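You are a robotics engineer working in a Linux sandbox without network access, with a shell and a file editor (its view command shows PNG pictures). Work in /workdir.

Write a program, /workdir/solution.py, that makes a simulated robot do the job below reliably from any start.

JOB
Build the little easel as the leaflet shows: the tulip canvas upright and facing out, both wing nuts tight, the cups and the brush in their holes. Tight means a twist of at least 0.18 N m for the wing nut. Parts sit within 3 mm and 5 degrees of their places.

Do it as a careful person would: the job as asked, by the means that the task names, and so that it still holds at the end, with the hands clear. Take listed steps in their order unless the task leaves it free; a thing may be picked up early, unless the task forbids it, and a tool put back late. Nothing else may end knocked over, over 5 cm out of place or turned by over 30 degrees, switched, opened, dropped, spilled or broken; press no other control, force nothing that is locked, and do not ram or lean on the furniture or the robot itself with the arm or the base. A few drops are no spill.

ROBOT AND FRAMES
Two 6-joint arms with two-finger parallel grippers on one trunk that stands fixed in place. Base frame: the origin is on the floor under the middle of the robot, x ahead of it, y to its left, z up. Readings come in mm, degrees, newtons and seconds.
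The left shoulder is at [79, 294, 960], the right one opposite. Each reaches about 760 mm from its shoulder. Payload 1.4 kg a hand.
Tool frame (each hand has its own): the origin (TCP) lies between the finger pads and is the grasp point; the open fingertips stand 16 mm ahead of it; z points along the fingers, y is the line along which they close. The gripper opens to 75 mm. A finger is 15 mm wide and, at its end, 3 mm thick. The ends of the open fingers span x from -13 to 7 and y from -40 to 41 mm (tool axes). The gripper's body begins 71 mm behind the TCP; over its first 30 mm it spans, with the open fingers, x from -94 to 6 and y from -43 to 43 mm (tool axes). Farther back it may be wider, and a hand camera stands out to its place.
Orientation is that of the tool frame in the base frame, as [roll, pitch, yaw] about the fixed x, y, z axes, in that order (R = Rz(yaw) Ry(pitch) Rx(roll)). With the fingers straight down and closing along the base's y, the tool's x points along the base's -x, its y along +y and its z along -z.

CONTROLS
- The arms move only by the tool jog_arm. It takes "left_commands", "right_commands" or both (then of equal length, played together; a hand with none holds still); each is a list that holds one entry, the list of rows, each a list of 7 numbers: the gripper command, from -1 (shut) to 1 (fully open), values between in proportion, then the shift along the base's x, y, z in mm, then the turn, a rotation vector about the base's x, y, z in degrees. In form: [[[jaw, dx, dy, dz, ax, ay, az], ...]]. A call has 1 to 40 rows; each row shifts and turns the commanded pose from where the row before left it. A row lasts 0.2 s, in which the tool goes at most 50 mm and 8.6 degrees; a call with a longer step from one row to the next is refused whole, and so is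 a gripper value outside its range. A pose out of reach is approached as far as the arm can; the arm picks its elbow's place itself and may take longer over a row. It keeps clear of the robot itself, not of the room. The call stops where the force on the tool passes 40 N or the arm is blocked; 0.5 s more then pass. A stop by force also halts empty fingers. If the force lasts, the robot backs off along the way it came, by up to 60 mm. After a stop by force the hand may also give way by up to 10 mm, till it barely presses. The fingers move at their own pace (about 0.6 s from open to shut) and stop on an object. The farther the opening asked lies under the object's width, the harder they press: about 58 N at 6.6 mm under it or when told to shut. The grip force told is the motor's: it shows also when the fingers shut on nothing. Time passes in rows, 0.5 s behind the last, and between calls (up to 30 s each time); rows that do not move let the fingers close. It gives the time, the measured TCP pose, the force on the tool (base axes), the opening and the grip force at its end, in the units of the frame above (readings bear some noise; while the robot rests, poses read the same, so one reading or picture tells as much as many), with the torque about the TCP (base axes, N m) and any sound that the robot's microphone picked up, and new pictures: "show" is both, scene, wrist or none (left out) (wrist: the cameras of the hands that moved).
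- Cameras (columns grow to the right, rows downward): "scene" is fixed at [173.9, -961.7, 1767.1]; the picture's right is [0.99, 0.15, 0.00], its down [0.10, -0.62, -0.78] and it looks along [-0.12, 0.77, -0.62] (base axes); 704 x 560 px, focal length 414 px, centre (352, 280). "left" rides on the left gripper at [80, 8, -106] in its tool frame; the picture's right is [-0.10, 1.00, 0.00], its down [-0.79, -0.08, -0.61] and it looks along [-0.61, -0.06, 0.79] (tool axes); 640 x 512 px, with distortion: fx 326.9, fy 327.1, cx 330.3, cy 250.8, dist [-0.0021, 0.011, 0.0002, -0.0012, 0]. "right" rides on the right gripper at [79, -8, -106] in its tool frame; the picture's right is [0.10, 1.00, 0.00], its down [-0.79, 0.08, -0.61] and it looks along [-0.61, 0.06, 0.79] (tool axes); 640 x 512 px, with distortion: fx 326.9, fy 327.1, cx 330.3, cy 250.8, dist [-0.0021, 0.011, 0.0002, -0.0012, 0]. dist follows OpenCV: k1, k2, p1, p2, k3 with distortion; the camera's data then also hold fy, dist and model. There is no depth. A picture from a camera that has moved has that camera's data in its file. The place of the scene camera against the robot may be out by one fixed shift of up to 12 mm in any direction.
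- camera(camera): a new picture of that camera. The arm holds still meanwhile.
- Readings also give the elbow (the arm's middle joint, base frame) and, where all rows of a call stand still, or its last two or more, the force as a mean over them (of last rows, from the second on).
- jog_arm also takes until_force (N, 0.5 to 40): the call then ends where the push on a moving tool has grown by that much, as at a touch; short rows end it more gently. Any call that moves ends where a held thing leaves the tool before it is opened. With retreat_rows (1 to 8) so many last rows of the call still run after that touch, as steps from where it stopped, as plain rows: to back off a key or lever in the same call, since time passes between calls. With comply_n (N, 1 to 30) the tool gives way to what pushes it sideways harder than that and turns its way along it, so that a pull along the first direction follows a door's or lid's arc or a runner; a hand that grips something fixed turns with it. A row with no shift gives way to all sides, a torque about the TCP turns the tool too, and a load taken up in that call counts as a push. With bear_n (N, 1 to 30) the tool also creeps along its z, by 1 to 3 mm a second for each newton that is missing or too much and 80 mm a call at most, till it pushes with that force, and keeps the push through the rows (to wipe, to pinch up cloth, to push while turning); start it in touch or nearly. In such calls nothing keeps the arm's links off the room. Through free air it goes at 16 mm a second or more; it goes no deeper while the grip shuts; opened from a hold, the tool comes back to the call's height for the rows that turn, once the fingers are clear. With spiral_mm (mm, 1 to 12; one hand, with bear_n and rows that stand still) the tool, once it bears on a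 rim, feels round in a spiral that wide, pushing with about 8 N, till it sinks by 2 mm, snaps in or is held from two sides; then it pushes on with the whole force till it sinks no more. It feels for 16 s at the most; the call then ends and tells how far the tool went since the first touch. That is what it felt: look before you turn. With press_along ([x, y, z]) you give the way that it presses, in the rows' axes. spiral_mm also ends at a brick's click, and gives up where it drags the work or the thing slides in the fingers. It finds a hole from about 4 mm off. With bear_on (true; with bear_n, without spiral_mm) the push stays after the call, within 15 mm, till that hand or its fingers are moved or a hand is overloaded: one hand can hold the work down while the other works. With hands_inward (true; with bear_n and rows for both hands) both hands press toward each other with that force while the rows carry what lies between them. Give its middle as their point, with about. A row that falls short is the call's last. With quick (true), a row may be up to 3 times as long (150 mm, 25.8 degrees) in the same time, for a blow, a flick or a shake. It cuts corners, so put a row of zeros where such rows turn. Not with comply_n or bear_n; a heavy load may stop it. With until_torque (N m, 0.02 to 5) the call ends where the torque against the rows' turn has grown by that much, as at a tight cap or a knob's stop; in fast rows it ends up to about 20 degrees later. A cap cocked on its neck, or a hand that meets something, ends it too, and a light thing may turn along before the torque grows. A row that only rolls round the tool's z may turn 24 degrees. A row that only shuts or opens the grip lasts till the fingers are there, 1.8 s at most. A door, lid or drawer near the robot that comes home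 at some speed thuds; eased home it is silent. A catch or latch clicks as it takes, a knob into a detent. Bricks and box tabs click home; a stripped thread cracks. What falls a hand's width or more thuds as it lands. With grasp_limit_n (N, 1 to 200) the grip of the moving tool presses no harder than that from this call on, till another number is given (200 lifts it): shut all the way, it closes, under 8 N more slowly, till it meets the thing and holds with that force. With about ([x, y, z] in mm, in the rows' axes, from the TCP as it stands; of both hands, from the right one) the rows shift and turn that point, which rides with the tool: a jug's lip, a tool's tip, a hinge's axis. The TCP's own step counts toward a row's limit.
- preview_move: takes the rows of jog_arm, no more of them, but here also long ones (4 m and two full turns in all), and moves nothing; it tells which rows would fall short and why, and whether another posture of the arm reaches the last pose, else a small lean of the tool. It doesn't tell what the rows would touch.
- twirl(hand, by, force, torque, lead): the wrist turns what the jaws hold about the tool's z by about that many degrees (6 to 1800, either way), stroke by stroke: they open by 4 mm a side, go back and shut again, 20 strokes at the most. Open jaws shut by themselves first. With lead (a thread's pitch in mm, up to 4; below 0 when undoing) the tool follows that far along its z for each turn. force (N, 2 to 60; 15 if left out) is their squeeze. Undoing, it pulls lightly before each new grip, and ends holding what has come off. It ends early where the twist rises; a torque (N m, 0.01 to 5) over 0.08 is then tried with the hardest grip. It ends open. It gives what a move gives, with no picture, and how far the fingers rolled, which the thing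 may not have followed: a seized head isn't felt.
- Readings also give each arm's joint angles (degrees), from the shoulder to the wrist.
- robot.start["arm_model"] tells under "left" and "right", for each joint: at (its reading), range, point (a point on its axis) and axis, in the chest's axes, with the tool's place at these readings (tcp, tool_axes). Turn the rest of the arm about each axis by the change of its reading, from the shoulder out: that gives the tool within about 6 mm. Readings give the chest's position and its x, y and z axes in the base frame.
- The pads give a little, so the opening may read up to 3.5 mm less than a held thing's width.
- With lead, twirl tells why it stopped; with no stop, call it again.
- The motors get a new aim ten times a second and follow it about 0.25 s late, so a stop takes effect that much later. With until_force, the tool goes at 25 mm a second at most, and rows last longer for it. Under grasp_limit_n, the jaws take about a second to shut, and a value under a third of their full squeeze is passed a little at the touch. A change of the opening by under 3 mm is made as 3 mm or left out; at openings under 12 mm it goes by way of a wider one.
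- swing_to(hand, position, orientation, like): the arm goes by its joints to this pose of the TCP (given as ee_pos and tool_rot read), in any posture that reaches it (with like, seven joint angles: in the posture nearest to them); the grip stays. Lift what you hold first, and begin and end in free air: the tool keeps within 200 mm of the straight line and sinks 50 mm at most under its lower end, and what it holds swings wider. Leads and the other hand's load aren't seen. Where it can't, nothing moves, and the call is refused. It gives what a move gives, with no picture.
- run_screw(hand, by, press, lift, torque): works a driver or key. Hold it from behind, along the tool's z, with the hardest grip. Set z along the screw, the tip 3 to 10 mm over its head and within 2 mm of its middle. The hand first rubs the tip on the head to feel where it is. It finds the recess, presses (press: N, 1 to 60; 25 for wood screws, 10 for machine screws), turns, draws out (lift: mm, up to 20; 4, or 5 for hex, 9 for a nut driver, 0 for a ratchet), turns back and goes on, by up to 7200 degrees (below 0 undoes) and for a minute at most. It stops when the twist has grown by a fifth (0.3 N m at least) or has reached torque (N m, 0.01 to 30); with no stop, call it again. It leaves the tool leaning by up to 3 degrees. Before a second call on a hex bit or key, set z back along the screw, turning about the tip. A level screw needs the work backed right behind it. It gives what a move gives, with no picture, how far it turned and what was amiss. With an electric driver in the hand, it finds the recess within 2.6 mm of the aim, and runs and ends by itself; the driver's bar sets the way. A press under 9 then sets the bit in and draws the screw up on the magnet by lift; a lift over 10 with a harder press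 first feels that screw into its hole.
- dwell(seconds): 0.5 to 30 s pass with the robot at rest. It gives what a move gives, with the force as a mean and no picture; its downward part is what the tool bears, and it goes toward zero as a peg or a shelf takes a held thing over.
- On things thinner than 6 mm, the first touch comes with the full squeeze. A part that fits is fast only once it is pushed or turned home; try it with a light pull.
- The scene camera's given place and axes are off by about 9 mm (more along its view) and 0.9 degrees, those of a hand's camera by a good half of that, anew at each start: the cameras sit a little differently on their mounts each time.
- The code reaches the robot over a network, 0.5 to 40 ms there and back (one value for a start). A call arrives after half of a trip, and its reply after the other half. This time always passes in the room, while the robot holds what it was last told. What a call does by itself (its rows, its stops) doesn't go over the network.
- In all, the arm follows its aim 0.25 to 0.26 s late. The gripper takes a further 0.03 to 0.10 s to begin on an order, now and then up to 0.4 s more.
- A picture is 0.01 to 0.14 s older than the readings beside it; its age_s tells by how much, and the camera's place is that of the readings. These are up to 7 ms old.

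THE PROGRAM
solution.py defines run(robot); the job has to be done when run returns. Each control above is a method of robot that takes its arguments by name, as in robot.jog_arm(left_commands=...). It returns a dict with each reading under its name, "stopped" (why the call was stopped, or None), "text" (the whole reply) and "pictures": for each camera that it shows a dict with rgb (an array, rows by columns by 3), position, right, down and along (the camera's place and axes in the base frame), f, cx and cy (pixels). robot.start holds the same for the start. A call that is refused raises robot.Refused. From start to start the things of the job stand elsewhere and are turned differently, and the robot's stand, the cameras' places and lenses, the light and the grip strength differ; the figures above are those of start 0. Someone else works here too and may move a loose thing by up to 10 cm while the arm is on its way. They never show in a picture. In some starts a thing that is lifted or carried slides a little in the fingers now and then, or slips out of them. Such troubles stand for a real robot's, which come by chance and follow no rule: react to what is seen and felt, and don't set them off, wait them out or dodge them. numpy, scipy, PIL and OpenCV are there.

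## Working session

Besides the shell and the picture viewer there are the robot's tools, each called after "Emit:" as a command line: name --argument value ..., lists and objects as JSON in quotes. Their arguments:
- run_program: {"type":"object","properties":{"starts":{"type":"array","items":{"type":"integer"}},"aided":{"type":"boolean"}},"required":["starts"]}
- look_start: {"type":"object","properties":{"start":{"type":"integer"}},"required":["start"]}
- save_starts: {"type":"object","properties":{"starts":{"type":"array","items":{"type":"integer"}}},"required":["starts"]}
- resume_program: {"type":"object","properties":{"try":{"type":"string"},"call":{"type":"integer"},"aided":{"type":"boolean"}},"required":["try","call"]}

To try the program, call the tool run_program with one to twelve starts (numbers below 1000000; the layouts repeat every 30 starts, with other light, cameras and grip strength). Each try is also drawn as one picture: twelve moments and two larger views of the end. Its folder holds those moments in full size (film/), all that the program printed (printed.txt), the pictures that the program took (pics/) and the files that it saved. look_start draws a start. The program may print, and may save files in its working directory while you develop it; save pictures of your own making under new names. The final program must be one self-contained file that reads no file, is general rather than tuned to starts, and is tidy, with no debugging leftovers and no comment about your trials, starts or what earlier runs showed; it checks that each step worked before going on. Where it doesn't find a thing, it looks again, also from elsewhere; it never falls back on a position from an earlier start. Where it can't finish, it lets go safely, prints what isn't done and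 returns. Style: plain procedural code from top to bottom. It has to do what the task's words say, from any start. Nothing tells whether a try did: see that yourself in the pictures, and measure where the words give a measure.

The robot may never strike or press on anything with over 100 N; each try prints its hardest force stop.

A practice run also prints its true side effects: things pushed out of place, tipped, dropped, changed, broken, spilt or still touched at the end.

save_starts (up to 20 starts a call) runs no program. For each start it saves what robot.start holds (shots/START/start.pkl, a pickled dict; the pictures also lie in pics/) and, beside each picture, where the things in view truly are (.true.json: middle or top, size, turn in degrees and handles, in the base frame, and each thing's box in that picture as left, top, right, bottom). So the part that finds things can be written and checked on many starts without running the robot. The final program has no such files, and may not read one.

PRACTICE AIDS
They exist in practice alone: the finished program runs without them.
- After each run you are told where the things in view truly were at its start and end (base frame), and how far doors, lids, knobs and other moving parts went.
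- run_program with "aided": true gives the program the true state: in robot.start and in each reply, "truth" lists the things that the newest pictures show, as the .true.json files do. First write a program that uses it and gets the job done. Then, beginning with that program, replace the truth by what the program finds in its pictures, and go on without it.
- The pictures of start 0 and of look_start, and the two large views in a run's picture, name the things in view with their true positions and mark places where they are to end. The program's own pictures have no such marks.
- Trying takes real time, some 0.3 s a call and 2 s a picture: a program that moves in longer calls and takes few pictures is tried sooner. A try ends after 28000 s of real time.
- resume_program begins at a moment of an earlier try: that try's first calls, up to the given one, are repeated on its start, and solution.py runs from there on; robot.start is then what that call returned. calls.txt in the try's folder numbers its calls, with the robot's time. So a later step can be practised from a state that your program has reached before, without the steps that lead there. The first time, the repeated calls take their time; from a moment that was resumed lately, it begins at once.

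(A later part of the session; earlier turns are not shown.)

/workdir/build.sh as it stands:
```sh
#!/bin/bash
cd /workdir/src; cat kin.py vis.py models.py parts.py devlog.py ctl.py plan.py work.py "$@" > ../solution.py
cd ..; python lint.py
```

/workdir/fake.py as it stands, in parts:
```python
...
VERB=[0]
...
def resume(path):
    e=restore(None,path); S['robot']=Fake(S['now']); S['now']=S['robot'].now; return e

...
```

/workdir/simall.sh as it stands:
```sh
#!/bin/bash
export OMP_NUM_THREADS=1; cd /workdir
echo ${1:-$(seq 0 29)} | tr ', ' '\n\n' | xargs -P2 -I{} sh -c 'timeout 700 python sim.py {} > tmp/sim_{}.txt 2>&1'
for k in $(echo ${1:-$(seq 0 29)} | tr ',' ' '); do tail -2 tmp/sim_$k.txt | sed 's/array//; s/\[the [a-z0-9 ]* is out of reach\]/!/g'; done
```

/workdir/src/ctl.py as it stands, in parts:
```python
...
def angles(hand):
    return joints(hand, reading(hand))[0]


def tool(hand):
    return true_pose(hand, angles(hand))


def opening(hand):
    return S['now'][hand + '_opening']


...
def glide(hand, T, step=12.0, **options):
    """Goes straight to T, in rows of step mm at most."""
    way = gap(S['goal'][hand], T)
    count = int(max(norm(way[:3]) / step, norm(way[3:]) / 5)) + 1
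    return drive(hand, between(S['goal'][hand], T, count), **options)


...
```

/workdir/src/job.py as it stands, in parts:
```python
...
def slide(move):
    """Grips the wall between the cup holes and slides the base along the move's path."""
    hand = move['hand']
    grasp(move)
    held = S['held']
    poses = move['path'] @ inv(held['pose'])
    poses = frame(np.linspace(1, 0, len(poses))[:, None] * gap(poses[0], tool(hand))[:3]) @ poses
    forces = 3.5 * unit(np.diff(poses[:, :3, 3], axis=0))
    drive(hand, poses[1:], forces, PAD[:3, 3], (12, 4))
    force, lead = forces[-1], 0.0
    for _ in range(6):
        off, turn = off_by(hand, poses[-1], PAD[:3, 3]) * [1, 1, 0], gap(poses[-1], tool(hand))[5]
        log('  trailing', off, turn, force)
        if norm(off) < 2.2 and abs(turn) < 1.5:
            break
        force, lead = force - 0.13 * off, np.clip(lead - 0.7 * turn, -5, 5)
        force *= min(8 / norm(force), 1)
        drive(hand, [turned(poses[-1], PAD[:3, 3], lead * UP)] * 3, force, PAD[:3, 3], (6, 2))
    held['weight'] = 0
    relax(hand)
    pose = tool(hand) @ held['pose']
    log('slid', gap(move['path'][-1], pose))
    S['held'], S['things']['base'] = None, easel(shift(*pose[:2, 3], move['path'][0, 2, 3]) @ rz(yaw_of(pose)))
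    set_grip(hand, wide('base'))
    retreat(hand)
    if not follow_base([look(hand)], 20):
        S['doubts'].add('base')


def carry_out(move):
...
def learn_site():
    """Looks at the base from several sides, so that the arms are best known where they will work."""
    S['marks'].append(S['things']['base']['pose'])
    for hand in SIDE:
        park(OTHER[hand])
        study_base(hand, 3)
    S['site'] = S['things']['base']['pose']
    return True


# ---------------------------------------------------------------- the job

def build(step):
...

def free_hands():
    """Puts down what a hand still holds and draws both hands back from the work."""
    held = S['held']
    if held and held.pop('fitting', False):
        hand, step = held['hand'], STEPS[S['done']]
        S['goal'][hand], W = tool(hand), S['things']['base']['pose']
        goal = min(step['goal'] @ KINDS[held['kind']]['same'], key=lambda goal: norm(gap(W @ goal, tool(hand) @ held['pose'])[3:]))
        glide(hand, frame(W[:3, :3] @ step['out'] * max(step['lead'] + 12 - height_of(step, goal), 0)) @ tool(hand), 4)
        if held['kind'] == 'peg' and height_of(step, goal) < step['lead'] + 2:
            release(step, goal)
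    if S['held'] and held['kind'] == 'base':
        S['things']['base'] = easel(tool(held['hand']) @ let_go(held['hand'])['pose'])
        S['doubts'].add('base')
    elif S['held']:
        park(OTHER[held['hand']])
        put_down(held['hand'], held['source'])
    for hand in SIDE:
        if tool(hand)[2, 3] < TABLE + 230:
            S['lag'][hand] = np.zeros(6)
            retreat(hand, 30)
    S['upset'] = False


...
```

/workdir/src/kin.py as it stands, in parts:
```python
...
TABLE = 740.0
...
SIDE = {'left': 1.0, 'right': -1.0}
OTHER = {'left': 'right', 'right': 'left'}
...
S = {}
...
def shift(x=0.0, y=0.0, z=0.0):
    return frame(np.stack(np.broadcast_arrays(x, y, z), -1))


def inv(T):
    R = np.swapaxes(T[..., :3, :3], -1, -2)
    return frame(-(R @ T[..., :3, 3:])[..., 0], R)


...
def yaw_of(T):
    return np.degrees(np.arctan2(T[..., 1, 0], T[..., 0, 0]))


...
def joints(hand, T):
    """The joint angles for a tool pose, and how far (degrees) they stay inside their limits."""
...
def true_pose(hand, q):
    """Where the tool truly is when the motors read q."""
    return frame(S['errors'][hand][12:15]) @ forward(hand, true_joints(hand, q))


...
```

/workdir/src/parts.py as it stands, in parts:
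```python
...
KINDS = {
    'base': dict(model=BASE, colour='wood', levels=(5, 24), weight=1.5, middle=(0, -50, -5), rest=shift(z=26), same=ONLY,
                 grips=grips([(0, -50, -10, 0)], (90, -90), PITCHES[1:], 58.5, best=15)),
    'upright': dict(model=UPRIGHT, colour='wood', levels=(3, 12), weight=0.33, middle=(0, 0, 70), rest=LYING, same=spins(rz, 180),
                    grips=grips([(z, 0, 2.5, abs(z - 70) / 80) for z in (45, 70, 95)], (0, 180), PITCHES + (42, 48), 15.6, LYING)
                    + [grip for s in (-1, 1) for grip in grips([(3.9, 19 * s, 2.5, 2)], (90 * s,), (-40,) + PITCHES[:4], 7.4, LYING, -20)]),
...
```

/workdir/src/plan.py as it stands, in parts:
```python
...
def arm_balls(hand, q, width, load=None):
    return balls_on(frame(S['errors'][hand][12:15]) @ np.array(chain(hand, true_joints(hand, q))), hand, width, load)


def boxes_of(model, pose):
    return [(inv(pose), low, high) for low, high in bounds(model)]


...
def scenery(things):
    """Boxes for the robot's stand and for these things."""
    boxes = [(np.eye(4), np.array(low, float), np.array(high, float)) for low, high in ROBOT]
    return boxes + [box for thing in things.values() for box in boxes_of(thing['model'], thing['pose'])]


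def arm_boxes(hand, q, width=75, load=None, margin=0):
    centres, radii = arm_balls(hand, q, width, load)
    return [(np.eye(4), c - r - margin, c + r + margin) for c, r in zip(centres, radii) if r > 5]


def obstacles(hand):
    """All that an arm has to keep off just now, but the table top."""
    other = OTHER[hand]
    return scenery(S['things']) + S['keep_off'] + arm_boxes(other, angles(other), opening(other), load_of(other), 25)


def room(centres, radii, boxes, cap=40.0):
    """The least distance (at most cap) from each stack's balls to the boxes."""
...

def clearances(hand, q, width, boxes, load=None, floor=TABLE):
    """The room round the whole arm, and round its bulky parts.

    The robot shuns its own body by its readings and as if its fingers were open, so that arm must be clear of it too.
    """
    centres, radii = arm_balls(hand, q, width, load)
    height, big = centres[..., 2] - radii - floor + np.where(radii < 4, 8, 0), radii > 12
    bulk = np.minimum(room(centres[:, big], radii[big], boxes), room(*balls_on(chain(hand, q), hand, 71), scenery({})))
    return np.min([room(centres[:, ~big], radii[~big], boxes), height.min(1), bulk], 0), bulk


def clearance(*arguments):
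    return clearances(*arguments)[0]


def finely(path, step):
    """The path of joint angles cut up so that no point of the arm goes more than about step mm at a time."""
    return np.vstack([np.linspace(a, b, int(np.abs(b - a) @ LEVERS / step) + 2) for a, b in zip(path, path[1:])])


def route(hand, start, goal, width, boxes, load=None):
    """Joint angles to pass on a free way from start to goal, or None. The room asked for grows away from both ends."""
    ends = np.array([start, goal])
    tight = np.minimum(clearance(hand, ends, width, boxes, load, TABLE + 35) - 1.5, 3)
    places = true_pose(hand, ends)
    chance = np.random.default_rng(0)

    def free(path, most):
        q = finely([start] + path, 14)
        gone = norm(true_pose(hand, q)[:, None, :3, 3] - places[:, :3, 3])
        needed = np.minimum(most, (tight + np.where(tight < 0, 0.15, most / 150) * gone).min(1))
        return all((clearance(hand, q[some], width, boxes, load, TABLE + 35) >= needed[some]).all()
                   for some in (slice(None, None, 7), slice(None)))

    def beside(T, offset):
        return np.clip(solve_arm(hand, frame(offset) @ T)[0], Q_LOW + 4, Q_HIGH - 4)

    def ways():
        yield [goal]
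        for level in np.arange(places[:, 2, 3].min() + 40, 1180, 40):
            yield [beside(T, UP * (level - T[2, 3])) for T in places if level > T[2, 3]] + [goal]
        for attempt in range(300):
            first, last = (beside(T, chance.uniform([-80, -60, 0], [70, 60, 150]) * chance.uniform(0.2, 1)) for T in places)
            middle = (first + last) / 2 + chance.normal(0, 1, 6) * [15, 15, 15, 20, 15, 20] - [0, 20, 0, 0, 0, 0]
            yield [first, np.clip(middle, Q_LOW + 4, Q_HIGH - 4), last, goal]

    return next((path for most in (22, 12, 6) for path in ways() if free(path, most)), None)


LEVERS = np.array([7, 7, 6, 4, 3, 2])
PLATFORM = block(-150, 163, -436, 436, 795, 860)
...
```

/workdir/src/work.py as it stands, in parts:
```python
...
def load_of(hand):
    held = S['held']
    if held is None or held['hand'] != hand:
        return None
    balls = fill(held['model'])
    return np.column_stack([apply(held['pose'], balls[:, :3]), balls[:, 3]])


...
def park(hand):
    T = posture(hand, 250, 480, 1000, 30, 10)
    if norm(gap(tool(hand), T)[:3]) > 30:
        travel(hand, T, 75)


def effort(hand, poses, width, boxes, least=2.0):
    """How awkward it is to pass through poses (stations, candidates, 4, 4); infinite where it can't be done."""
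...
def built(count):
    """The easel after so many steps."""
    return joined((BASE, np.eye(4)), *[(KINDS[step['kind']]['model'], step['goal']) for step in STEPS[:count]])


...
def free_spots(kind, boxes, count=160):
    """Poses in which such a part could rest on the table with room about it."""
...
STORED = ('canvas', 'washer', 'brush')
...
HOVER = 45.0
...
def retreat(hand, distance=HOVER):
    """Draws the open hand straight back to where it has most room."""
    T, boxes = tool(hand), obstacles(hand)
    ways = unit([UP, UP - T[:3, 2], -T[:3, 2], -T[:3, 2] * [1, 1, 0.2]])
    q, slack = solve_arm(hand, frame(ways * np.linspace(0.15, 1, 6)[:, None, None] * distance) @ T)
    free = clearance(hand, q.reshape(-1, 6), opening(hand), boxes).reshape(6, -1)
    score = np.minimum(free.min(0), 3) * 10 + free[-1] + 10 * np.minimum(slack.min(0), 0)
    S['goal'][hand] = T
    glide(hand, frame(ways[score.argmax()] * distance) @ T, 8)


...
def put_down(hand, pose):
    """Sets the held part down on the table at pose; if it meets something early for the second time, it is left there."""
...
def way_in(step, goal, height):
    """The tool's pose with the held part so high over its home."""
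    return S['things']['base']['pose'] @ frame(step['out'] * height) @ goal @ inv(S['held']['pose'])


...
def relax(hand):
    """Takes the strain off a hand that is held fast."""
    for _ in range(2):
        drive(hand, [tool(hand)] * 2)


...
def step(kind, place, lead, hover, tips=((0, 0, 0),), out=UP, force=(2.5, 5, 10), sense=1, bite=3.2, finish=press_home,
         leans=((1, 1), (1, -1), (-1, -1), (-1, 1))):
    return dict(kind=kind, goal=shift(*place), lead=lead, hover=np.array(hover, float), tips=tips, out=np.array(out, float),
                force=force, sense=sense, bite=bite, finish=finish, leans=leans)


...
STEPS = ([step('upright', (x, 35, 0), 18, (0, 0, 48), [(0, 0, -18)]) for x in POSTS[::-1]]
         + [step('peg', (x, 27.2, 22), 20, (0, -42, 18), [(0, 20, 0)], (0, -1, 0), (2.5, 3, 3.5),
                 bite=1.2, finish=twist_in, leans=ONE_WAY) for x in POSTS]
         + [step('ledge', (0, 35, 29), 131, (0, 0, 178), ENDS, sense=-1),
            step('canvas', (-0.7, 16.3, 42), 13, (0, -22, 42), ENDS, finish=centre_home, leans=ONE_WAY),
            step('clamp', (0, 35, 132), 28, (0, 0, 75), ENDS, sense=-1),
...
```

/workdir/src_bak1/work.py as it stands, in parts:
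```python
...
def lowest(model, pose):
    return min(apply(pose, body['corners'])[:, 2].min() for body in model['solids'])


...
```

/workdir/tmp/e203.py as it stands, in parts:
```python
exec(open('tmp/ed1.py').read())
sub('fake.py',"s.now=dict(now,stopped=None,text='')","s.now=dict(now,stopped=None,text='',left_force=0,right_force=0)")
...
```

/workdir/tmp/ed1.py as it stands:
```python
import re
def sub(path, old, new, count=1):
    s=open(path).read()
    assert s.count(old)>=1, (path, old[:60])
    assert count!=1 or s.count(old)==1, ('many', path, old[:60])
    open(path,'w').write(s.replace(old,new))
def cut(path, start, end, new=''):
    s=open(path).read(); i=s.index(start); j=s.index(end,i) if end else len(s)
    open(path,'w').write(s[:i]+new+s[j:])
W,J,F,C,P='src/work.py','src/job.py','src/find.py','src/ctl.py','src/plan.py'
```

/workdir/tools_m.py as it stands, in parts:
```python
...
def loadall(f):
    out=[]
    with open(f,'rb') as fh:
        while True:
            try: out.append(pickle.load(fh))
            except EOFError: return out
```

```bash
cd /workdir && cp -r src src_bak9 && cat > tmp/e200.py <<'EOF'
exec(open('tmp/ed1.py').read())
sub(W,'''    """Takes the strain off a hand that is held fast."""
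''','''    """Takes the strain off a hand that is held fast."""
    S['lag'][hand] = np.zeros(6)
''')
sub(P,'''def clearances(hand, q, width, boxes, load=None, floor=TABLE):''','''def lowest(centres, radii):
    """The height of each stack's lowest ball; the fingertips count as higher, since they have to come near the table."""
    return (centres[..., 2] - radii + np.where(radii < 4, 8, 0)).min(1)


def clearances(hand, q, width, boxes, load=None, floor=TABLE):''')
sub(P,'''    height, big = centres[..., 2] - radii - floor + np.where(radii < 4, 8, 0), radii > 12
''','''    big = radii > 12
''')
sub(P,'''boxes), height.min(1), bulk], 0), bulk''','''boxes), lowest(centres, radii) - floor, bulk], 0), bulk''')
sub(P,'''    tight = np.minimum(clearance(hand, ends, width, boxes, load, TABLE + 35) - 1.5, 3)
    places = true_pose(hand, ends)
''','''    tight = np.minimum(clearance(hand, ends, width, boxes, load, 0) - 1.5, 3)
    places, lows = true_pose(hand, ends), lowest(*arm_balls(hand, ends, width, load))
''')
sub(P,'''        return all((clearance(hand, q[some], width, boxes, load, TABLE + 35) >= needed[some]).all()
''','''        floor = np.minimum(TABLE + 35 + most, (lows - 1.5 + (0.1 + most / 300) * gone).min(1)) - needed
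        return all((clearance(hand, q[some], width, boxes, load, floor[some]) >= needed[some]).all()
''')
sub(P,"The room asked for grows away from both ends.","The room and height asked for grow away from its ends.")
sub(W,'''    """Draws the open hand straight back to where it has most room."""''','''    """Draws the hand straight back to where it has most room."""''')
sub(W,'''    free = clearance(hand, q.reshape(-1, 6), opening(hand), boxes).reshape(6, -1)
    score''','''    free = clearance(hand, q.reshape(-1, 6), opening(hand), boxes, load_of(hand)).reshape(6, -1)
    score''')
sub(J,'''def free_hands():''','''def resting_place(held):
    """Where the held part can be put down with the grip that it has: where it was taken or, failing that, on a free spot."""
    hand, kind, boxes = held['hand'], held['kind'], scenery(S['things'])
    spots = free_spots(kind, boxes + boxes_of(built(len(STEPS)), S['site']))
    poses = np.concatenate([held['source'] @ KINDS[kind]['same'], spots])
    cost = effort(hand, shift(z=np.array([[0], [HOVER]])) @ poses @ inv(held['pose']), min(opening(hand) + 10, 75), boxes, 1.5)
    cost[len(poses) - len(spots):] += 30 if kind in STORED else 4
    return poses[cost.argmin()]


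def free_hands():''')
sub(J,'''        park(OTHER[held['hand']])
        put_down(held['hand'], held['source'])
    for hand in SIDE:
        if tool(hand)[2, 3] < TABLE + 230:
            S['lag'][hand] = np.zeros(6)
            retreat(hand, 30)
    S['upset'] = False
''','''    for hand in SIDE:
        if tool(hand)[2, 3] < TABLE + 230:
            S['lag'][hand] = np.zeros(6)
            retreat(hand, 30)
    if S['held']:
        park(OTHER[held['hand']])
        put_down(held['hand'], resting_place(held))
    S['upset'] = False
''')
sub(J,'''        S['doubts'].add('base')
    elif S['held']:
    for hand''','''        S['doubts'].add('base')
    for hand''')
EOF
python tmp/e200.py && ./build.sh find.py job.py && grep -n "def free_hands" -A32 src/job.py | tail -22; grep -v "fit \|settle" runs/049_start217/log.txt | sed -n '/^\[28[0-9]\]/,/^\[31[0-9]\]/p' | cut -c1-220 | head -30; cat src/kin.py | sed -n 1,60p
```

```text
313-        S['things']['base'] = easel(tool(held['hand']) @ let_go(held['hand'])['pose'])
314-        S['doubts'].add('base')
315-    for hand in SIDE:
316-        if tool(hand)[2, 3] < TABLE + 230:
317-            S['lag'][hand] = np.zeros(6)
318-            retreat(hand, 30)
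319-    if S['held']:
320-        park(OTHER[held['hand']])
321-        put_down(held['hand'], resting_place(held))
322-    S['upset'] = False
323-
324-
325-def has_strayed():
326-    """True if the easel has been pushed far from its site, or to where a step can't be done."""
327-    W = S['things']['base']['pose']
328-    return norm(gap(S['home'], W) * [1, 1, 0, 0, 0, 2]) > 35 or np.isinf(site_cost(W))
329-
330-
331-def prepare_anew():
332-    """Has the site settled again; a part that is still to be checked counts as one with the easel meanwhile."""
333-    S['prepared'] = 0
334-    if S['unchecked'] in S['things']:
[281] placed peg 2 right 0.83 98 0.92 [  0.69 -12.63  -0.93] 0.9
[281]   TRUTH ledge peg [56.24 13.02 21.  ] yaw 0.0 tilt 3 [779.0, 795.0]
[281]   TRUTH ledge peg [-54.56  25.96  22.  ] yaw -1.0 tilt 1 [781.0, 795.0]
[283] pinched 41.0 56.6 [ 0.2  -0.66  1.43  0.25 -0.34 -0.34]
[288] pinched 38.0 57.0 [ 0.73 -0.63  0.57  0.39 -0.01 -0.88]
[291] pinched 41.0 56.2 [ 0.7   1.27  1.9   0.26 -0.61  0.02]
[294] easel moved [ 2.54 -1.83 -0.32]
[294] placed peg 2 right 0.88 81 0.77 [-0.15 -0.31 -0.15] 0.73
[294]   TRUTH ledge peg [56.45 25.02 22.  ] yaw 1.0 tilt 0 [781.0, 795.0]
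[294]   TRUTH ledge peg [-54.56  25.96  22.  ] yaw -1.0 tilt 1 [781.0, 795.0]
[294] === FIT ledge right 4.17
[295] !! right stopped in row 19 (right hand): the force on the tool passed its limit at 46 N (the readings are from after the stop); the commanded pose is now the measured one []
[296] anchored right None [-0.3   0.4   0.1  -0.28  0.16  0.18]
[296] stopped off [ 41.81 386.29  48.27  20.03 -10.91  51.49]
[297] anchored right None [ 0.3   0.3   0.1  -0.01 -0.04 -0.09]
[297] TROUBLE the right arm was stopped on its way 
[298] === FIT ledge right 6.28
[306] gripped ledge 50.5 58.1 [ 0.61 -0.64  0.15]
[307] lifted [-1.46  1.07 -5.21  0.47  0.44 -0.05]
[309] watch 27 [0.89 1.17] [ 397.83  104.5  1078.22]
[311] line_up [-0.15 -1.3  -1.39  0.68 -0.34 -0.18 -0.04 -0.17  0.85  0.01 -0.32  0.18] [0.66 0.47 0.47 0.33 0.26 0.23]
import contextlib
import functools
import itertools

import cv2
import numpy as np
from scipy.ndimage import minimum_filter1d
from scipy.spatial import ConvexHull
from scipy.spatial.transform import Rotation

GAMMA = 2.2
TABLE = 740.0
UP = np.array([0.0, 0.0, 1.0])
DOWN = np.diag([-1.0, 1.0, -1.0])
SIDE = {'left': 1.0, 'right': -1.0}
OTHER = {'left': 'right', 'right': 'left'}
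Q_LOW = np.array([-148.0, -88.0, 30.0, -88.0, 2.0, -118.0])
Q_HIGH = np.array([173.0, 118.0, 175.0, 88.0, 178.0, 118.0])
STIFFNESS = np.array([1.4, 1.4, 1.4, 0.175, 0.175, 0.175])
WRIST = np.array([-44.0, 0.0, -166.3])
S = {}


# ---------------------------------------------------------------- rigid motions (mm, degrees; all take stacks)

def unit(v):
    v = np.asarray(v, float)
    return v / (np.linalg.norm(v, axis=-1, keepdims=True) + 1e-12)


def norm(v):
    return np.linalg.norm(v, axis=-1)


def rot(v):
    return Rotation.from_rotvec(np.array(v, float), degrees=True).as_matrix()


def rotvec(R):
    return Rotation.from_matrix(np.array(R)).as_rotvec(degrees=True)


def about(axis, angle):
    a = np.radians(angle)
    i, j = (axis + 1) % 3, (axis + 2) % 3
    T = np.zeros(np.shape(a) + (4, 4))
    T[..., axis, axis] = T[..., 3, 3] = 1
    T[..., i, i] = T[..., j, j] = np.cos(a)
    T[..., j, i] = np.sin(a)
    T[..., i, j] = -np.sin(a)
    return T


rx, ry, rz = (functools.partial(about, axis) for axis in range(3))


def frame(p=(0, 0, 0), R=np.eye(3)):
    T = np.zeros(np.broadcast_shapes(np.shape(p)[:-1], np.shape(R)[:-2]) + (4, 4))
    T[..., :3, :3], T[..., :3, 3], T[..., 3, 3] = R, p, 1
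    return T
```

```bash
cd /workdir && export OMP_NUM_THREADS=1 && cat > tmp/t201.py <<'EOF'
import sys
exec(open('/workdir/sim.py').read().split("if __name__")[0])
resume('runs/049_start217/state_294.pk')
calls=[c for c in loadall('runs/049_start217/calls.pk') if 292<=c['n']<=298]
for c in calls:
    h=c['hand']; print(c['n'],h,c['rows'],c['now'][h+'_ee_pos'],c['now'][h+'_tool_rot'],c['now'][h+'_joint angles'],c['now'][h+'_force'],c['now'][h+'_ft_torque'],c['now']['time'])
print({k:(t['pose'][:3,3].round(),round(float(yaw_of(t['pose'])))) for k,t in S['things'].items()})
c=[c for c in calls if c['n']==295][0]; print(c['now']['text'][:1500])
S['now']=c['now']; h='right'; q=angles(h)[None]
ce,ra=arm_balls(h,q,75)
for name,t in S['things'].items():
    print(name, room(ce,ra,boxes_of(t['model'],t['pose']),300).round(),end='; ')
print('robot',room(ce,ra,scenery({}),300), 'other',room(ce,ra,arm_boxes('left',angles('left')),300), 'low', lowest(ce,ra)-TABLE)
print(c['aims'][:, :3,3])
EOF
python tmp/t201.py; ls runs/049_start217 | head -30
```

```text
292 right 3 [457.5, -26.0, 792.4] [-179.4, 62.6, -91.0] [20.5, 43.7, 0.0, 106.4, -6.2, 34.7, -48.8] [0.2, 0.2, 0.9] [0.0, -0.04, -0.02] 725.6
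293 right 3 [455.3, -52.5, 802.0] [-179.6, 62.2, -91.3] [17.2, 40.8, 0.0, 108.0, -0.4, 33.2, -53.9] [0.5, 0.9, -0.9] [-0.02, -0.03, 0.02] 726.8
295 right 31 [479.6, -125.7, 857.5] [176.7, 69.0, -99.8] [5.0, 35.2, 0.0, 105.6, 12.3, 23.6, -59.7] [-3.8, -0.3, 0.3] [0.13, -0.05, 0.07] 732.5
298 right 4 [478.1, -123.8, 884.0] [175.4, 68.6, -100.8] [5.3, 31.9, 0.0, 103.6, 18.1, 23.9, -59.6] [-1.0, -0.5, -3.2] [0.0, -0.1, 0.05] 735.3
{'leaflet': (array([624.,  42., 740.]), -96), 'rack': (array([ 515., -180.,  740.]), 0), 'brush': (array([ 515., -180.,  744.]), 0), 'washer 1': (array([ 515., -235.,  756.]), 0), 'washer 2': (array([ 515., -280.,  756.]), 0), 'stand': (array([523., 259., 740.]), 90), 'canvas': (array([523., 259., 745.]), -90), 'cup 1': (array([ 326., -394.,  740.]), -90), 'cup 2': (array([ 390., -397.,  740.]), 90), 'nut 1': (array([ 309., -216.,  740.]), 101), 'nut 2': (array([320., -27., 740.]), 108), 'base': (array([436.,  27., 766.]), -90), 'clamp': (array([443., 384., 740.]), -102), 'crossbar': (array([ 308., -519.,  740.]), 20), 'ledge': (array([ 521., -477.,  740.]), -147)}
time: 732.5
left_ee_pos: [244.9, 487.7, 1002.5]
left_tool_rot: [177.7, 12.7, -150.2]
left_force: [2.8, 1.8, 1.8]
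left_ft_torque: [-0.01, 0.0, -0.06]
left_opening: 74.9
left_gripper_force: 0.1
left_joint angles: [-43.7, -4.3, 0.0, 102.7, 68.7, 89.2, -13.6]
left_elbow: [59.9, 299.9, 1222.9]
right_ee_pos: [479.6, -125.7, 857.5]
right_tool_rot: [176.7, 69.0, -99.8]
right_force: [-3.8, -0.3, 0.3]
right_ft_torque: [0.13, -0.05, 0.07]
right_opening: 74.9
right_gripper_force: 0.1
right_joint angles: [5.0, 35.2, 0.0, 105.6, 12.3, 23.6, -59.7]
right_elbow: [231.0, -285.0, 1176.0]
right joints allow a turn about the tool's z of: [180.0, -50.0]
chest position: [-0.1, -0.3, 959.9]
chest axes: [[1.0, -0.0003, 0.0], [0.0003, 1.0, 0.0001], [0.0, -0.0001, 1.0]]
stops so far: 1, the hardest at 46 N
stopped in row 19 (right hand): the force on the tool passed its limit at 46 N (the readings are from after the stop); the commanded pose is now the measured one
leaflet [106]; rack [42]; brush [0]; washer 1 [46]; washer 2 [42]; stand [300]; canvas [300]; cup 1 [161]; cup 2 [121]; nut 1 [162]; nut 2 [167]; base [75]; clamp [300]; crossbar [232]; ledge [152]; robot [140] other [300] low [55.64]
[[ 454.93  -53.58  804.51]
 [ 437.43 -518.04  812.26]
 [ 437.4  -518.01  810.19]]
calls.pk
calls.txt
film
film.png
fits.pk
log.txt
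pics
printed.txt
solution.py
state_101.pk
state_1015.pk
state_102.pk
state_1040.pk
state_1041.pk
state_1055.pk
state_1071.pk
state_118.pk
state_130.pk
state_131.pk
state_134.pk
state_135.pk
state_137.pk
state_153.pk
state_167.pk
state_186.pk
state_203.pk
state_218.pk
state_232.pk
state_247.pk
state_261.pk
```

```bash
cd /workdir && export OMP_NUM_THREADS=1 && cat > tmp/t202.py <<'EOF'
import sys
exec(open('/workdir/sim.py').read().split("if __name__")[0])
resume('runs/049_start217/state_294.pk')
calls=[c for c in loadall('runs/049_start217/calls.pk') if 292<=c['n']<=298]
h='right'
S['now']=calls[1]['now']; start=angles(h); goal=joints(h,calls[2]['aims'][-1])[0]
boxes=obstacles(h)
def show(path):
    q=finely([start]+path,14); ce,ra=arm_balls(h,q,75)
    print(len(path), room(ce,ra,boxes).round()[:40], (lowest(ce,ra)-TABLE).round()[:40])
show(route(h,start,goal,75,boxes))
old=open('src_bak9/plan.py').read(); exec(old[old.index('def clearances'):old.index('LEVERS =')])
show(route(h,start,goal,75,boxes))
EOF
python tmp/t202.py
```

```text
4 [ 5.  6.  7.  9. 12. 15. 18. 22. 22. 22. 22. 23. 24. 24. 26. 28. 31. 35. 40. 40. 40. 40. 40. 40. 40. 40. 40. 40. 40. 40. 40. 40. 40. 40. 40. 40. 40. 40. 40. 40.] [ 17.  21.  25.  30.  34.  38.  43.  47.  52.  56.  61.  66.  70.  70.  76.  81.  87.  93.  98. 104. 109. 115. 120. 126. 131. 136. 142. 147. 152. 158. 163. 168. 173. 178. 183. 188. 193. 198. 203. 208.]
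3 [ 5.  7. 11. 15. 20. 20. 20. 20. 26. 15.  6. -2. -4. -4.  1.  7. 12. 17. 22. 27. 31. 29. 27. 30. 36. 40. 40. 40. 40. 40. 40. 40. 40. 40. 40. 40. 40. 40. 40. 40.] [17. 23. 30. 36. 43. 50. 57. 57. 57. 58. 59. 59. 60. 61. 62. 62. 63. 64. 65. 66. 66. 67. 68. 69. 70. 71. 71. 72. 73. 74. 75. 76. 77. 78. 79. 79. 80. 81. 82. 83.]
```

```bash
cd /workdir && export OMP_NUM_THREADS=1 && grep -n "TROUBLE" runs/049_start208/log.txt | cut -c1-200; grep -v "fit " runs/049_start208/log.txt | grep -B6 -A22 "slid in the fingers" | cut -c1-200 | head -60; (timeout 560 ./simall.sh 10,5,17,28)
```

```text
1957:[1068] TROUBLE the cup 1 has slid in the fingers 
1959:[1071] TROUBLE the right arm was stopped on its way 
1961:[1073] TROUBLE the right hand was held up 
[1059] lifted [-2.42 -0.   -1.58  0.2   0.2  -0.23]
[1062] watch 7 [0.75 0.77] [275.45 344.38 872.48]
[1064] line_up [-0.92  0.09 -2.2  -0.36 -0.15  0.27 -0.21  0.06  1.19 -0.02 -0.52  0.  ] [0.34 0.3  0.25 0.35 0.42 0.45]
[1064] leans [34.51 51.76 43.38 26.06] [ 4.69 15.53 10.81  4.6 ] [0, 1, 2, 3]
[1066]   settle [-1.48 -0.51  4.61] [-1.18 -2.29 -1.06]
[1068] slid in the hand 0.62 0.78 [-4.82  0.28  2.19 -0.13  4.24  0.12]
[1068] TROUBLE the cup 1 has slid in the fingers 
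[1071] stopped off [-16.92 -18.88   8.38 -19.51  10.8  -23.46]
[1071] TROUBLE the right arm was stopped on its way 
[1073]   settle [-15.53 -17.58   4.89]
[1073] TROUBLE the right hand was held up 
[1075]   settle [-15.66 -16.49   7.65]
[1080] anchored right None [ 0.2   0.2   0.   -0.08  0.05  0.08]
[1083] mouth -0.68 1.7 1.19
[1083] mouth -0.68 1.56 1.19
[1083] mouth 0.68 1.58 1.2
[1083] mouth 0.68 1.64 1.2
[1083] mouth -0.71 0.58 1.02
[1083] mouth -0.72 2.32 0.97
[1083] mouth 0.72 2.08 0.98
[1083] mouth 0.73 2.44 0.97
[1083] mouth 0.08 1.92 0.65
[1083] mouth 0.08 1.98 0.65
[1083] mouth -0.08 1.8 0.65
[1083] mouth -0.09 1.91 0.65
[1083] mouth -0.71 1.89 0.0
[1083] mouth -0.71 1.77 0.0
[1083] mouth 0.72 2.58 0.0
[1083] mouth 0.75 0.84 0.0
10 (([385.,  80.]), -90) mv(peg 1 r 11) slide uprL2 uprL4 mv(clamp l 13) pegR7 pinch4/inf mv(peg 2 l 12) pegL6 pinchinf/4 mv(ledge r 9) ledR4 canL2 claL2 mv(crossbar r 7) croR2 wasR6 wasR8 nutL4 [the nut 1 did not go in] nutL5 [the nut 2 did not go in] nutL2 [the nut 2 did not go in] FAILED the nut 2 did not go in 117s
5 (([392., 110.]), -110) slide mv(nut 2 l 7) uprL2 mv(upright 2 l 9) uprL3 mv(peg 1 l 10) pegL5 [the peg 1 did not go in] pegL11 [the peg 1 did not go in] pegL14 [the peg 1 did not go in] FAILED the peg 1 did not go in 69s
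17 (([ 400., -110.]), -70) mv(clamp l 7) mv(upright 1 l 6) mv(nut 2 r 6) slide uprL1 mv(upright 2 l 8) uprL1 mv(peg 1 r 13) pegR8 [the peg 1 did not go in] mv(peg 1 r 11) pegL5 pinch3/inf mv(peg 2 l 14 a8) pegR5 [the peg 2 did not go in] pegR10 [the peg 2 did not go in] FAILED the peg 2 did not go in 78s
28 (([400., 200.]), -70) mv(upright 1 l 6) slide mv(peg 1 r 8 DRAG[25. 55.]) mv(peg 1 r 17 a35) uprL2 mv(upright 2 l 9) uprL2 mv(clamp l 14) pegR8 pinch4/inf mv(peg 2 r 11) pegR5 pinchinf/4 mv(ledge l 9) ledL4 canL2 claL2 mv(crossbar r 12 a16) croL2 wasL9 mv(washer 2 r 20) wasL6 nutL2 [the nut 1 did not go in] nutL3 [the nut 2 did not go in] nutL3 [the nut 1 did not go in] FAILED the nut 1 did not go in 199s
```

```bash
cd /workdir && cat sim.py | cut -c1-240
```

```text
# offline planning test: python sim.py 0,1,2 [v]
exec(open('/workdir/fake.py').read())
def layout(k):
    now={'time':0}
    for h in SIDE:
        P=posture(h,250,480,1000,30,10); now.update({h+'_ee_pos':P[:3,3],h+'_tool_rot':Rotation.from_matrix(P[:3,:3]).as_euler('xyz',degrees=True),h+'_opening':75,h+'_gripper_force':0})
    begin(Fake(now)); S['things'],S['table']=pickle.load(open(f'layouts/{k}.pk','rb'))
    v=pickle.load(open('tmp/cal_35.pk','rb'))[2][-1]
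    for h in SIDE: S['blank'][h]=dict({k:v[k] for k in ('fx','fy','cx','cy','dist')},hand=h); S['blank'][h]['blocked']=np.zeros((512,640),np.uint8); S['blank'][h]['blocked']=cover(S['blank'][h],gripper(75),inv(S['mount'][h]),3)
def follow_base(*a): return True
def is_there(name,step): return step['kind']!='brush' or stands_straight(name)
def see_fitted(view,name,step):
    t=S['things'][name]; t['looks']=t.get('looks',0)+1
    return frame(step['out']*(14 if t['looks']==1 else 0))@step['goal'],S['things']['base']['pose']
def study_base(*a): pass
def screw_down(name,step):
    c=both_hands(wrench_costs,step,without(name))[0]; OUT.append('wrench%.0f/%.0f'%tuple(c)); assert np.isfinite(c.min()); return True
def hunt(name): S['doubts'].discard(name)
def line_up(step,hands): return True
def watch(*a): return []
OUT=[]
def log(*a):
    if VERB[0] and a[0] not in('  settle','gripped','lifted'): print(round(time.time()-t0),*[round(float(x),2) if isinstance(x,(float,np.floating)) else x for x in a],flush=True)
    if a[0]=='=== MOVE': OUT.append('mv(%s %s %.0f%s)'%(a[1],a[2][0],a[3],' a%d'%a[4] if a[4] else ' DRAG%s'%a[5][:2].round() if a[5] is not None and len(a[5])==3 else ''))
    if a[0]=='=== FIT': OUT.append('%s%s%.0f'%(a[1][:3],a[2][0].upper(),a[3]))
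    if a[0]=='TROUBLE':
        OUT.append('[%s%s]'%(a[1],a[2]))
        if sum(o[0]=='[' for o in OUT)>2: raise a[1]
    if a[0]=='pinch': OUT.append('pinch%.0f/%.0f'%tuple(a[1]))
    if a[0]=='slid': OUT.append('slide')
def plot(extra=()):
    im=np.full((400,700,3),255,np.uint8)
    def px(P): return np.int32(np.c_[350-P[:,1]/2,440-P[:,0]/2])
    for n,t in list(S['things'].items())+list(extra):
        for b in t['model']['solids'][:(1 if n=='leaflet' else 99)]: cv2.polylines(im,[cv2.convexHull(px(apply(t['pose'],b['corners'])))],True,(0,0,0) if n else (0,0,255),1)
        if n=='base':
            for c,a,r in BASE['rings']: cv2.circle(im,tuple(px(apply(t['pose'],[c]))[0].tolist()),int(r/2),(255,0,0),1)
        cv2.putText(im,n,tuple(px(t['pose'][None,:3,3])[0].tolist()),0,.35,(0,120,0))
    cv2.rectangle(im,(350-218,440-82),(350+218,400),(128,128,128),-1)
    for x in range(200,801,100): cv2.putText(im,str(x),(0,440-x//2),0,.3,(0,0,0))
    for y in range(-600,601,100): cv2.putText(im,str(y),(340-y//2,10),0,.3,(0,0,0))
    return im
if __name__=='__main__':
  VERB[0]=len(sys.argv)>2
  for k in map(int,sys.argv[1].split(',')):
    layout(k); t0=time.time(); OUT.clear()
    try:
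        while S['done']<len(STEPS):
            if any(t["kind"]==STEPS[S['done']]['kind'] for t in S['things'].values()): finish_step()
            else: S['done']+=1; S['things']['base']=easel(S['things']['base']['pose']); OUT.append('-')
    except Trouble as e: pickle.dump({k:v for k,v in S.items() if k!='robot'},open(f'tmp/fail{k}.pk','wb')); OUT.append('FAILED %s'%e)
    print(k,'site' in S and (S['site'][:2,3].round(),round(float(yaw_of(S['site'])))),' '.join(OUT),'%.0fs'%(time.time()-t0),flush=True)
```

```bash
cd /workdir && cat fake.py | cut -c1-240; export OMP_NUM_THREADS=1; timeout 200 python sim.py 5 v 2>&1 | grep -A40 "FIT peg" | head -50 | cut -c1-200
```

```text
# offline kinematic stand-in, for planner tests
import sys,os,glob,time,pickle,json
os.chdir('/workdir')
FILES=['kin','vis','models','parts','devlog','ctl','plan','find','work','job']
for f in FILES:
    if os.path.exists(f'src/{f}.py'): exec(compile(open(f'src/{f}.py').read(),f'src/{f}.py','exec'))
from tools_m import *
VERB=[0]
def log(*a):
    if VERB[0]: print(*[round(float(x),2) if isinstance(x,(float,np.floating)) else x for x in a])
def log_call(*a): D['n']+=1
def log_fit(*a): pass
def log_truth(*a): pass
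def checkpoint(**k): pass
class Fake:
    class Refused(Exception): pass
    def __init__(s,now): s.now=dict(now,stopped=None,text='',left_force=0,right_force=0); s.start=s.now; s.width=0
    def jog_arm(s,**kw):
        s.now=dict(s.now)
        for h in SIDE:
            if h+'_commands' not in kw: continue
            T=S['aim'][h].copy()
            for r in kw[h+'_commands'][0]:
                assert norm(np.array(r[1:4]))<=50 and norm(np.array(r[4:]))<=8.6,r
                T=frame(T[:3,3]+r[1:4],rot(r[4:])@T[:3,:3]); s.now['time']+=.2
            s.now[h+'_ee_pos']=T[:3,3].tolist(); s.now[h+'_tool_rot']=Rotation.from_matrix(T[:3,:3]).as_euler('xyz',degrees=True).tolist()
            s.now[h+'_opening']=max((r[0]+1)*37.5,s.width if r[0]==-1 else 0); s.now['time']+=.5
        return s.now
def look(hand):
    D['v']+=1; q=angles(hand); return dict(S['blank'][hand],hand=hand,q=q,opening=opening(hand),pose=camera_pose(hand,q),n=0)
def sight(view,name,*a,**k):
    return dict(support=1,count=200,pose=S['things'][name]['pose'],C=inv(view['pose'])@S['things'][name]['pose'])
def tinted(v): return v
grasp0=grasp
def grasp(move): S['robot'].width=move['grip']['width']-.7; return grasp0(move)
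beyond0=beyond
def beyond(hand,q,*a):
    held=S['held']; S['held']=None; r=beyond0(hand,q); S['held']=held; return r
def sight_held(view,*a,**k): return dict(support=1,count=200,pose=S['held']['pose'])
def line_up(step,hands): D['v']+=len(hands); return 2
def resume(path):
    e=restore(None,path); S['robot']=Fake(S['now']); S['now']=S['robot'].now; return e

TRUE={'easel base':('base',(0,0,-13)),'easel upright':('upright',(0,0,82.5)),'ledge peg':('peg',(0,-1,0)),'canvas ledge':('ledge',(0,-10.25,13)),'tulip canvas':('canvas',(0,0,45)),
'canvas clamp':('clamp',(0,-14.6,6)),'easel crossbar':('crossbar',(0,0,6)),'washer':('washer',(0,0,1)),'wing nut':('nut',(0,0,8)),'dipper cup':('cup',(0,0,21)),'red paintbrush':('brush',(0,0,65))}
def things_from_truth(tr):
    out={}
    for t in tr:
        if t['name'] not in TRUE: continue
        kind,c=TRUE[t['name']]; P=shift(*t['centre'])@rz(t['yaw'])@(ry(90) if kind=='upright' else np.eye(4))@inv(frame(c))
        name=kind if kind not in('upright','peg','washer','nut','cup') else kind+(' 2' if kind+' 1' in out else ' 1')
        out[name]=dict(kind=kind,model=KINDS[kind]['model'],pose=P)
    b,c=out['brush']['pose'][:3,3],out['canvas']['pose'][:3,3]
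    out['rack']=dict(kind='rack',model=RACK,pose=shift(b[0],b[1],TABLE)); out['stand']=dict(kind='stand',model=STAND,pose=shift(c[0],c[1],TABLE)@rz(-90))
    out['leaflet']=dict(kind='leaflet',model=shape(10,block(-5,100,-230,230,0,80),block(40,200,-230,230,80,170),block(90,200,-230,230,170,270)),pose=shift(b[0]+105,b[1]+230,TABLE))
    S['table']=(b[0]-348,b[1]-400,b[1]+800)
    return out
SURVEY = [(400, 370, 1020, 5, 25), (300, 330, 1000, 0, 0), (300, 200, 990, -90, 0), (330, 110, 1000, -80, 22), (400, 110, 1020, -15, 25), (310, 100, 990, -20, 0)]
70 === FIT peg 1 left 5.42
71 leans [20.74 20.5 ] [13.57 13.57] [0, 1]
71 entered? 0 -0.6
71 entered? 1 -0.6
71 entered? 2 -0.6
71 entered? 3 -0.6
71 entered? 4 -0.6
71 entered? 5 -0.6
71 entered? 6 -0.6
71 entered? 7 -0.6
71 entered? 8 -0.6
71 entered? 9 -0.6
71 entered? 10 -0.6
71 entered? 11 -0.6
71 TROUBLE the peg 1 did not go in 
73 === FIT peg 1 left 10.62
73 leans [18.37 18.12] [13.6 13.6] [0, 1]
73 entered? 0 -0.55
73 entered? 1 -0.55
73 entered? 2 -0.55
73 entered? 3 -0.55
73 entered? 4 -0.55
73 entered? 5 -0.55
73 entered? 6 -0.55
73 entered? 7 -0.55
73 entered? 8 -0.55
73 entered? 9 -0.55
73 entered? 10 -0.55
73 entered? 11 -0.55
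73 TROUBLE the peg 1 did not go in 
75 === FIT peg 1 left 13.58
75 leans [23.32 23.08] [13.55 13.55] [0, 1]
75 entered? 0 -0.67
75 entered? 1 -0.67
75 entered? 2 -0.67
75 entered? 3 -0.67
75 entered? 4 -0.67
75 entered? 5 -0.67
75 entered? 6 -0.67
75 entered? 7 -0.67
75 entered? 8 -0.67
75 entered? 9 -0.67
75 entered? 10 -0.67
75 entered? 11 -0.67
75 TROUBLE the peg 1 did not go in 
5 (array([392., 110.]), -110) slide mv(nut 2 l 7) uprL2 mv(upright 2 l 9) uprL3 mv(peg 1 l 10) pegL5 [the peg 1 did not go in] pegL11 [the peg 1 did not go in] pegL14 [the peg 1 did not go in] FAILED 
```

```bash
cd /workdir && export OMP_NUM_THREADS=1 && python - <<'EOF'
s=open('sim.py').read()
s=s.replace("OUT=[]\n","""OUT=[]
insert0=insert
def insert(step,goal,hands):
    try: insert0(step,goal,hands)
    except Trouble as e:
        if 'did not go in' not in str(e): raise
        glide(S['held']['hand'],way_in(step,goal,{'peg':14,'nut':5}.get(step['kind'],0)))
""",1)
open('sim.py','w').write(s)
EOF
cat > tmp/t203.py <<'EOF'
import sys
exec(open('/workdir/sim.py').read().split("if __name__")[0])
VERB[0]=1; t0=time.time()
for st in sys.argv[1:]:
    resume(st); print('state',st,S['held'] and S['held']['name'],S['upset'])
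    if S['held']:
        S['robot'].width=S['held']['width']+2
        P=resting_place(S['held']); print(P[:3,3],yaw_of(P),S['held']['source'][:3,3])
        free_hands(); print('freed',S['things'].keys())
EOF
ls runs/049_start208 | grep state_10[67]; ls runs/049_start220 | grep state | sort -t_ -k2 -n | tr '\n' ' '; python tmp/t203.py runs/049_start208/state_1068.pk 2>&1 | tail -12; timeout 500 ./simall.sh 10,17
```

```text
state_1064.pk
state_1068.pk
state_1071.pk
state_1073.pk
state_1078.pk
state_46.pk state_65.pk state_81.pk state_97.pk state_114.pk state_117.pk state_120.pk state_123.pk state_126.pk state_129.pk state_132.pk state_135.pk state_138.pk state runs/049_start208/state_1068.pk cup 1 True
[ 305.74 -213.56  740.  ] 89.98918391310049 [ 305.74 -213.56  740.  ]
freed dict_keys(['leaflet', 'rack', 'brush', 'stand', 'cup 2', 'base', 'cup 1'])
10 (([385.,  80.]), -90) mv(peg 1 r 11) slide uprL2 uprL4 mv(clamp l 13) pegR7 pinch4/inf mv(peg 2 l 12) pegL6 pinchinf/4 mv(ledge r 9) ledR4 canL2 claL2 mv(crossbar r 7) croR2 wasR6 wasR8 nutL4 wrench1/inf nutL6 wrench1/1 cupR3 cupR3 bruR1 130s
17 (([ 400., -110.]), -70) mv(clamp l 7) mv(upright 1 l 6) mv(nut 2 r 6) slide uprL1 mv(upright 2 l 8) uprL1 mv(peg 1 r 13) pegR8 pinch3/inf mv(peg 2 l 14 a8) pegR5 pinchinf/4 mv(ledge r 9) ledL4 canL3 claL2 croR4 wasR4 wasR7 nutR2 wrench1/1 nutR4 wrenchinf/1 cupR3 cupR4 bruR1 107s
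```

```bash
cd /workdir && ./build.sh find.py job.py && cp solution.py tmp/solution_050.py && df -h /workdir | tail -1 && du -sh runs
```

```text
/dev/vda        252G  8.0G   74G  10% /
6.4G	runs
```

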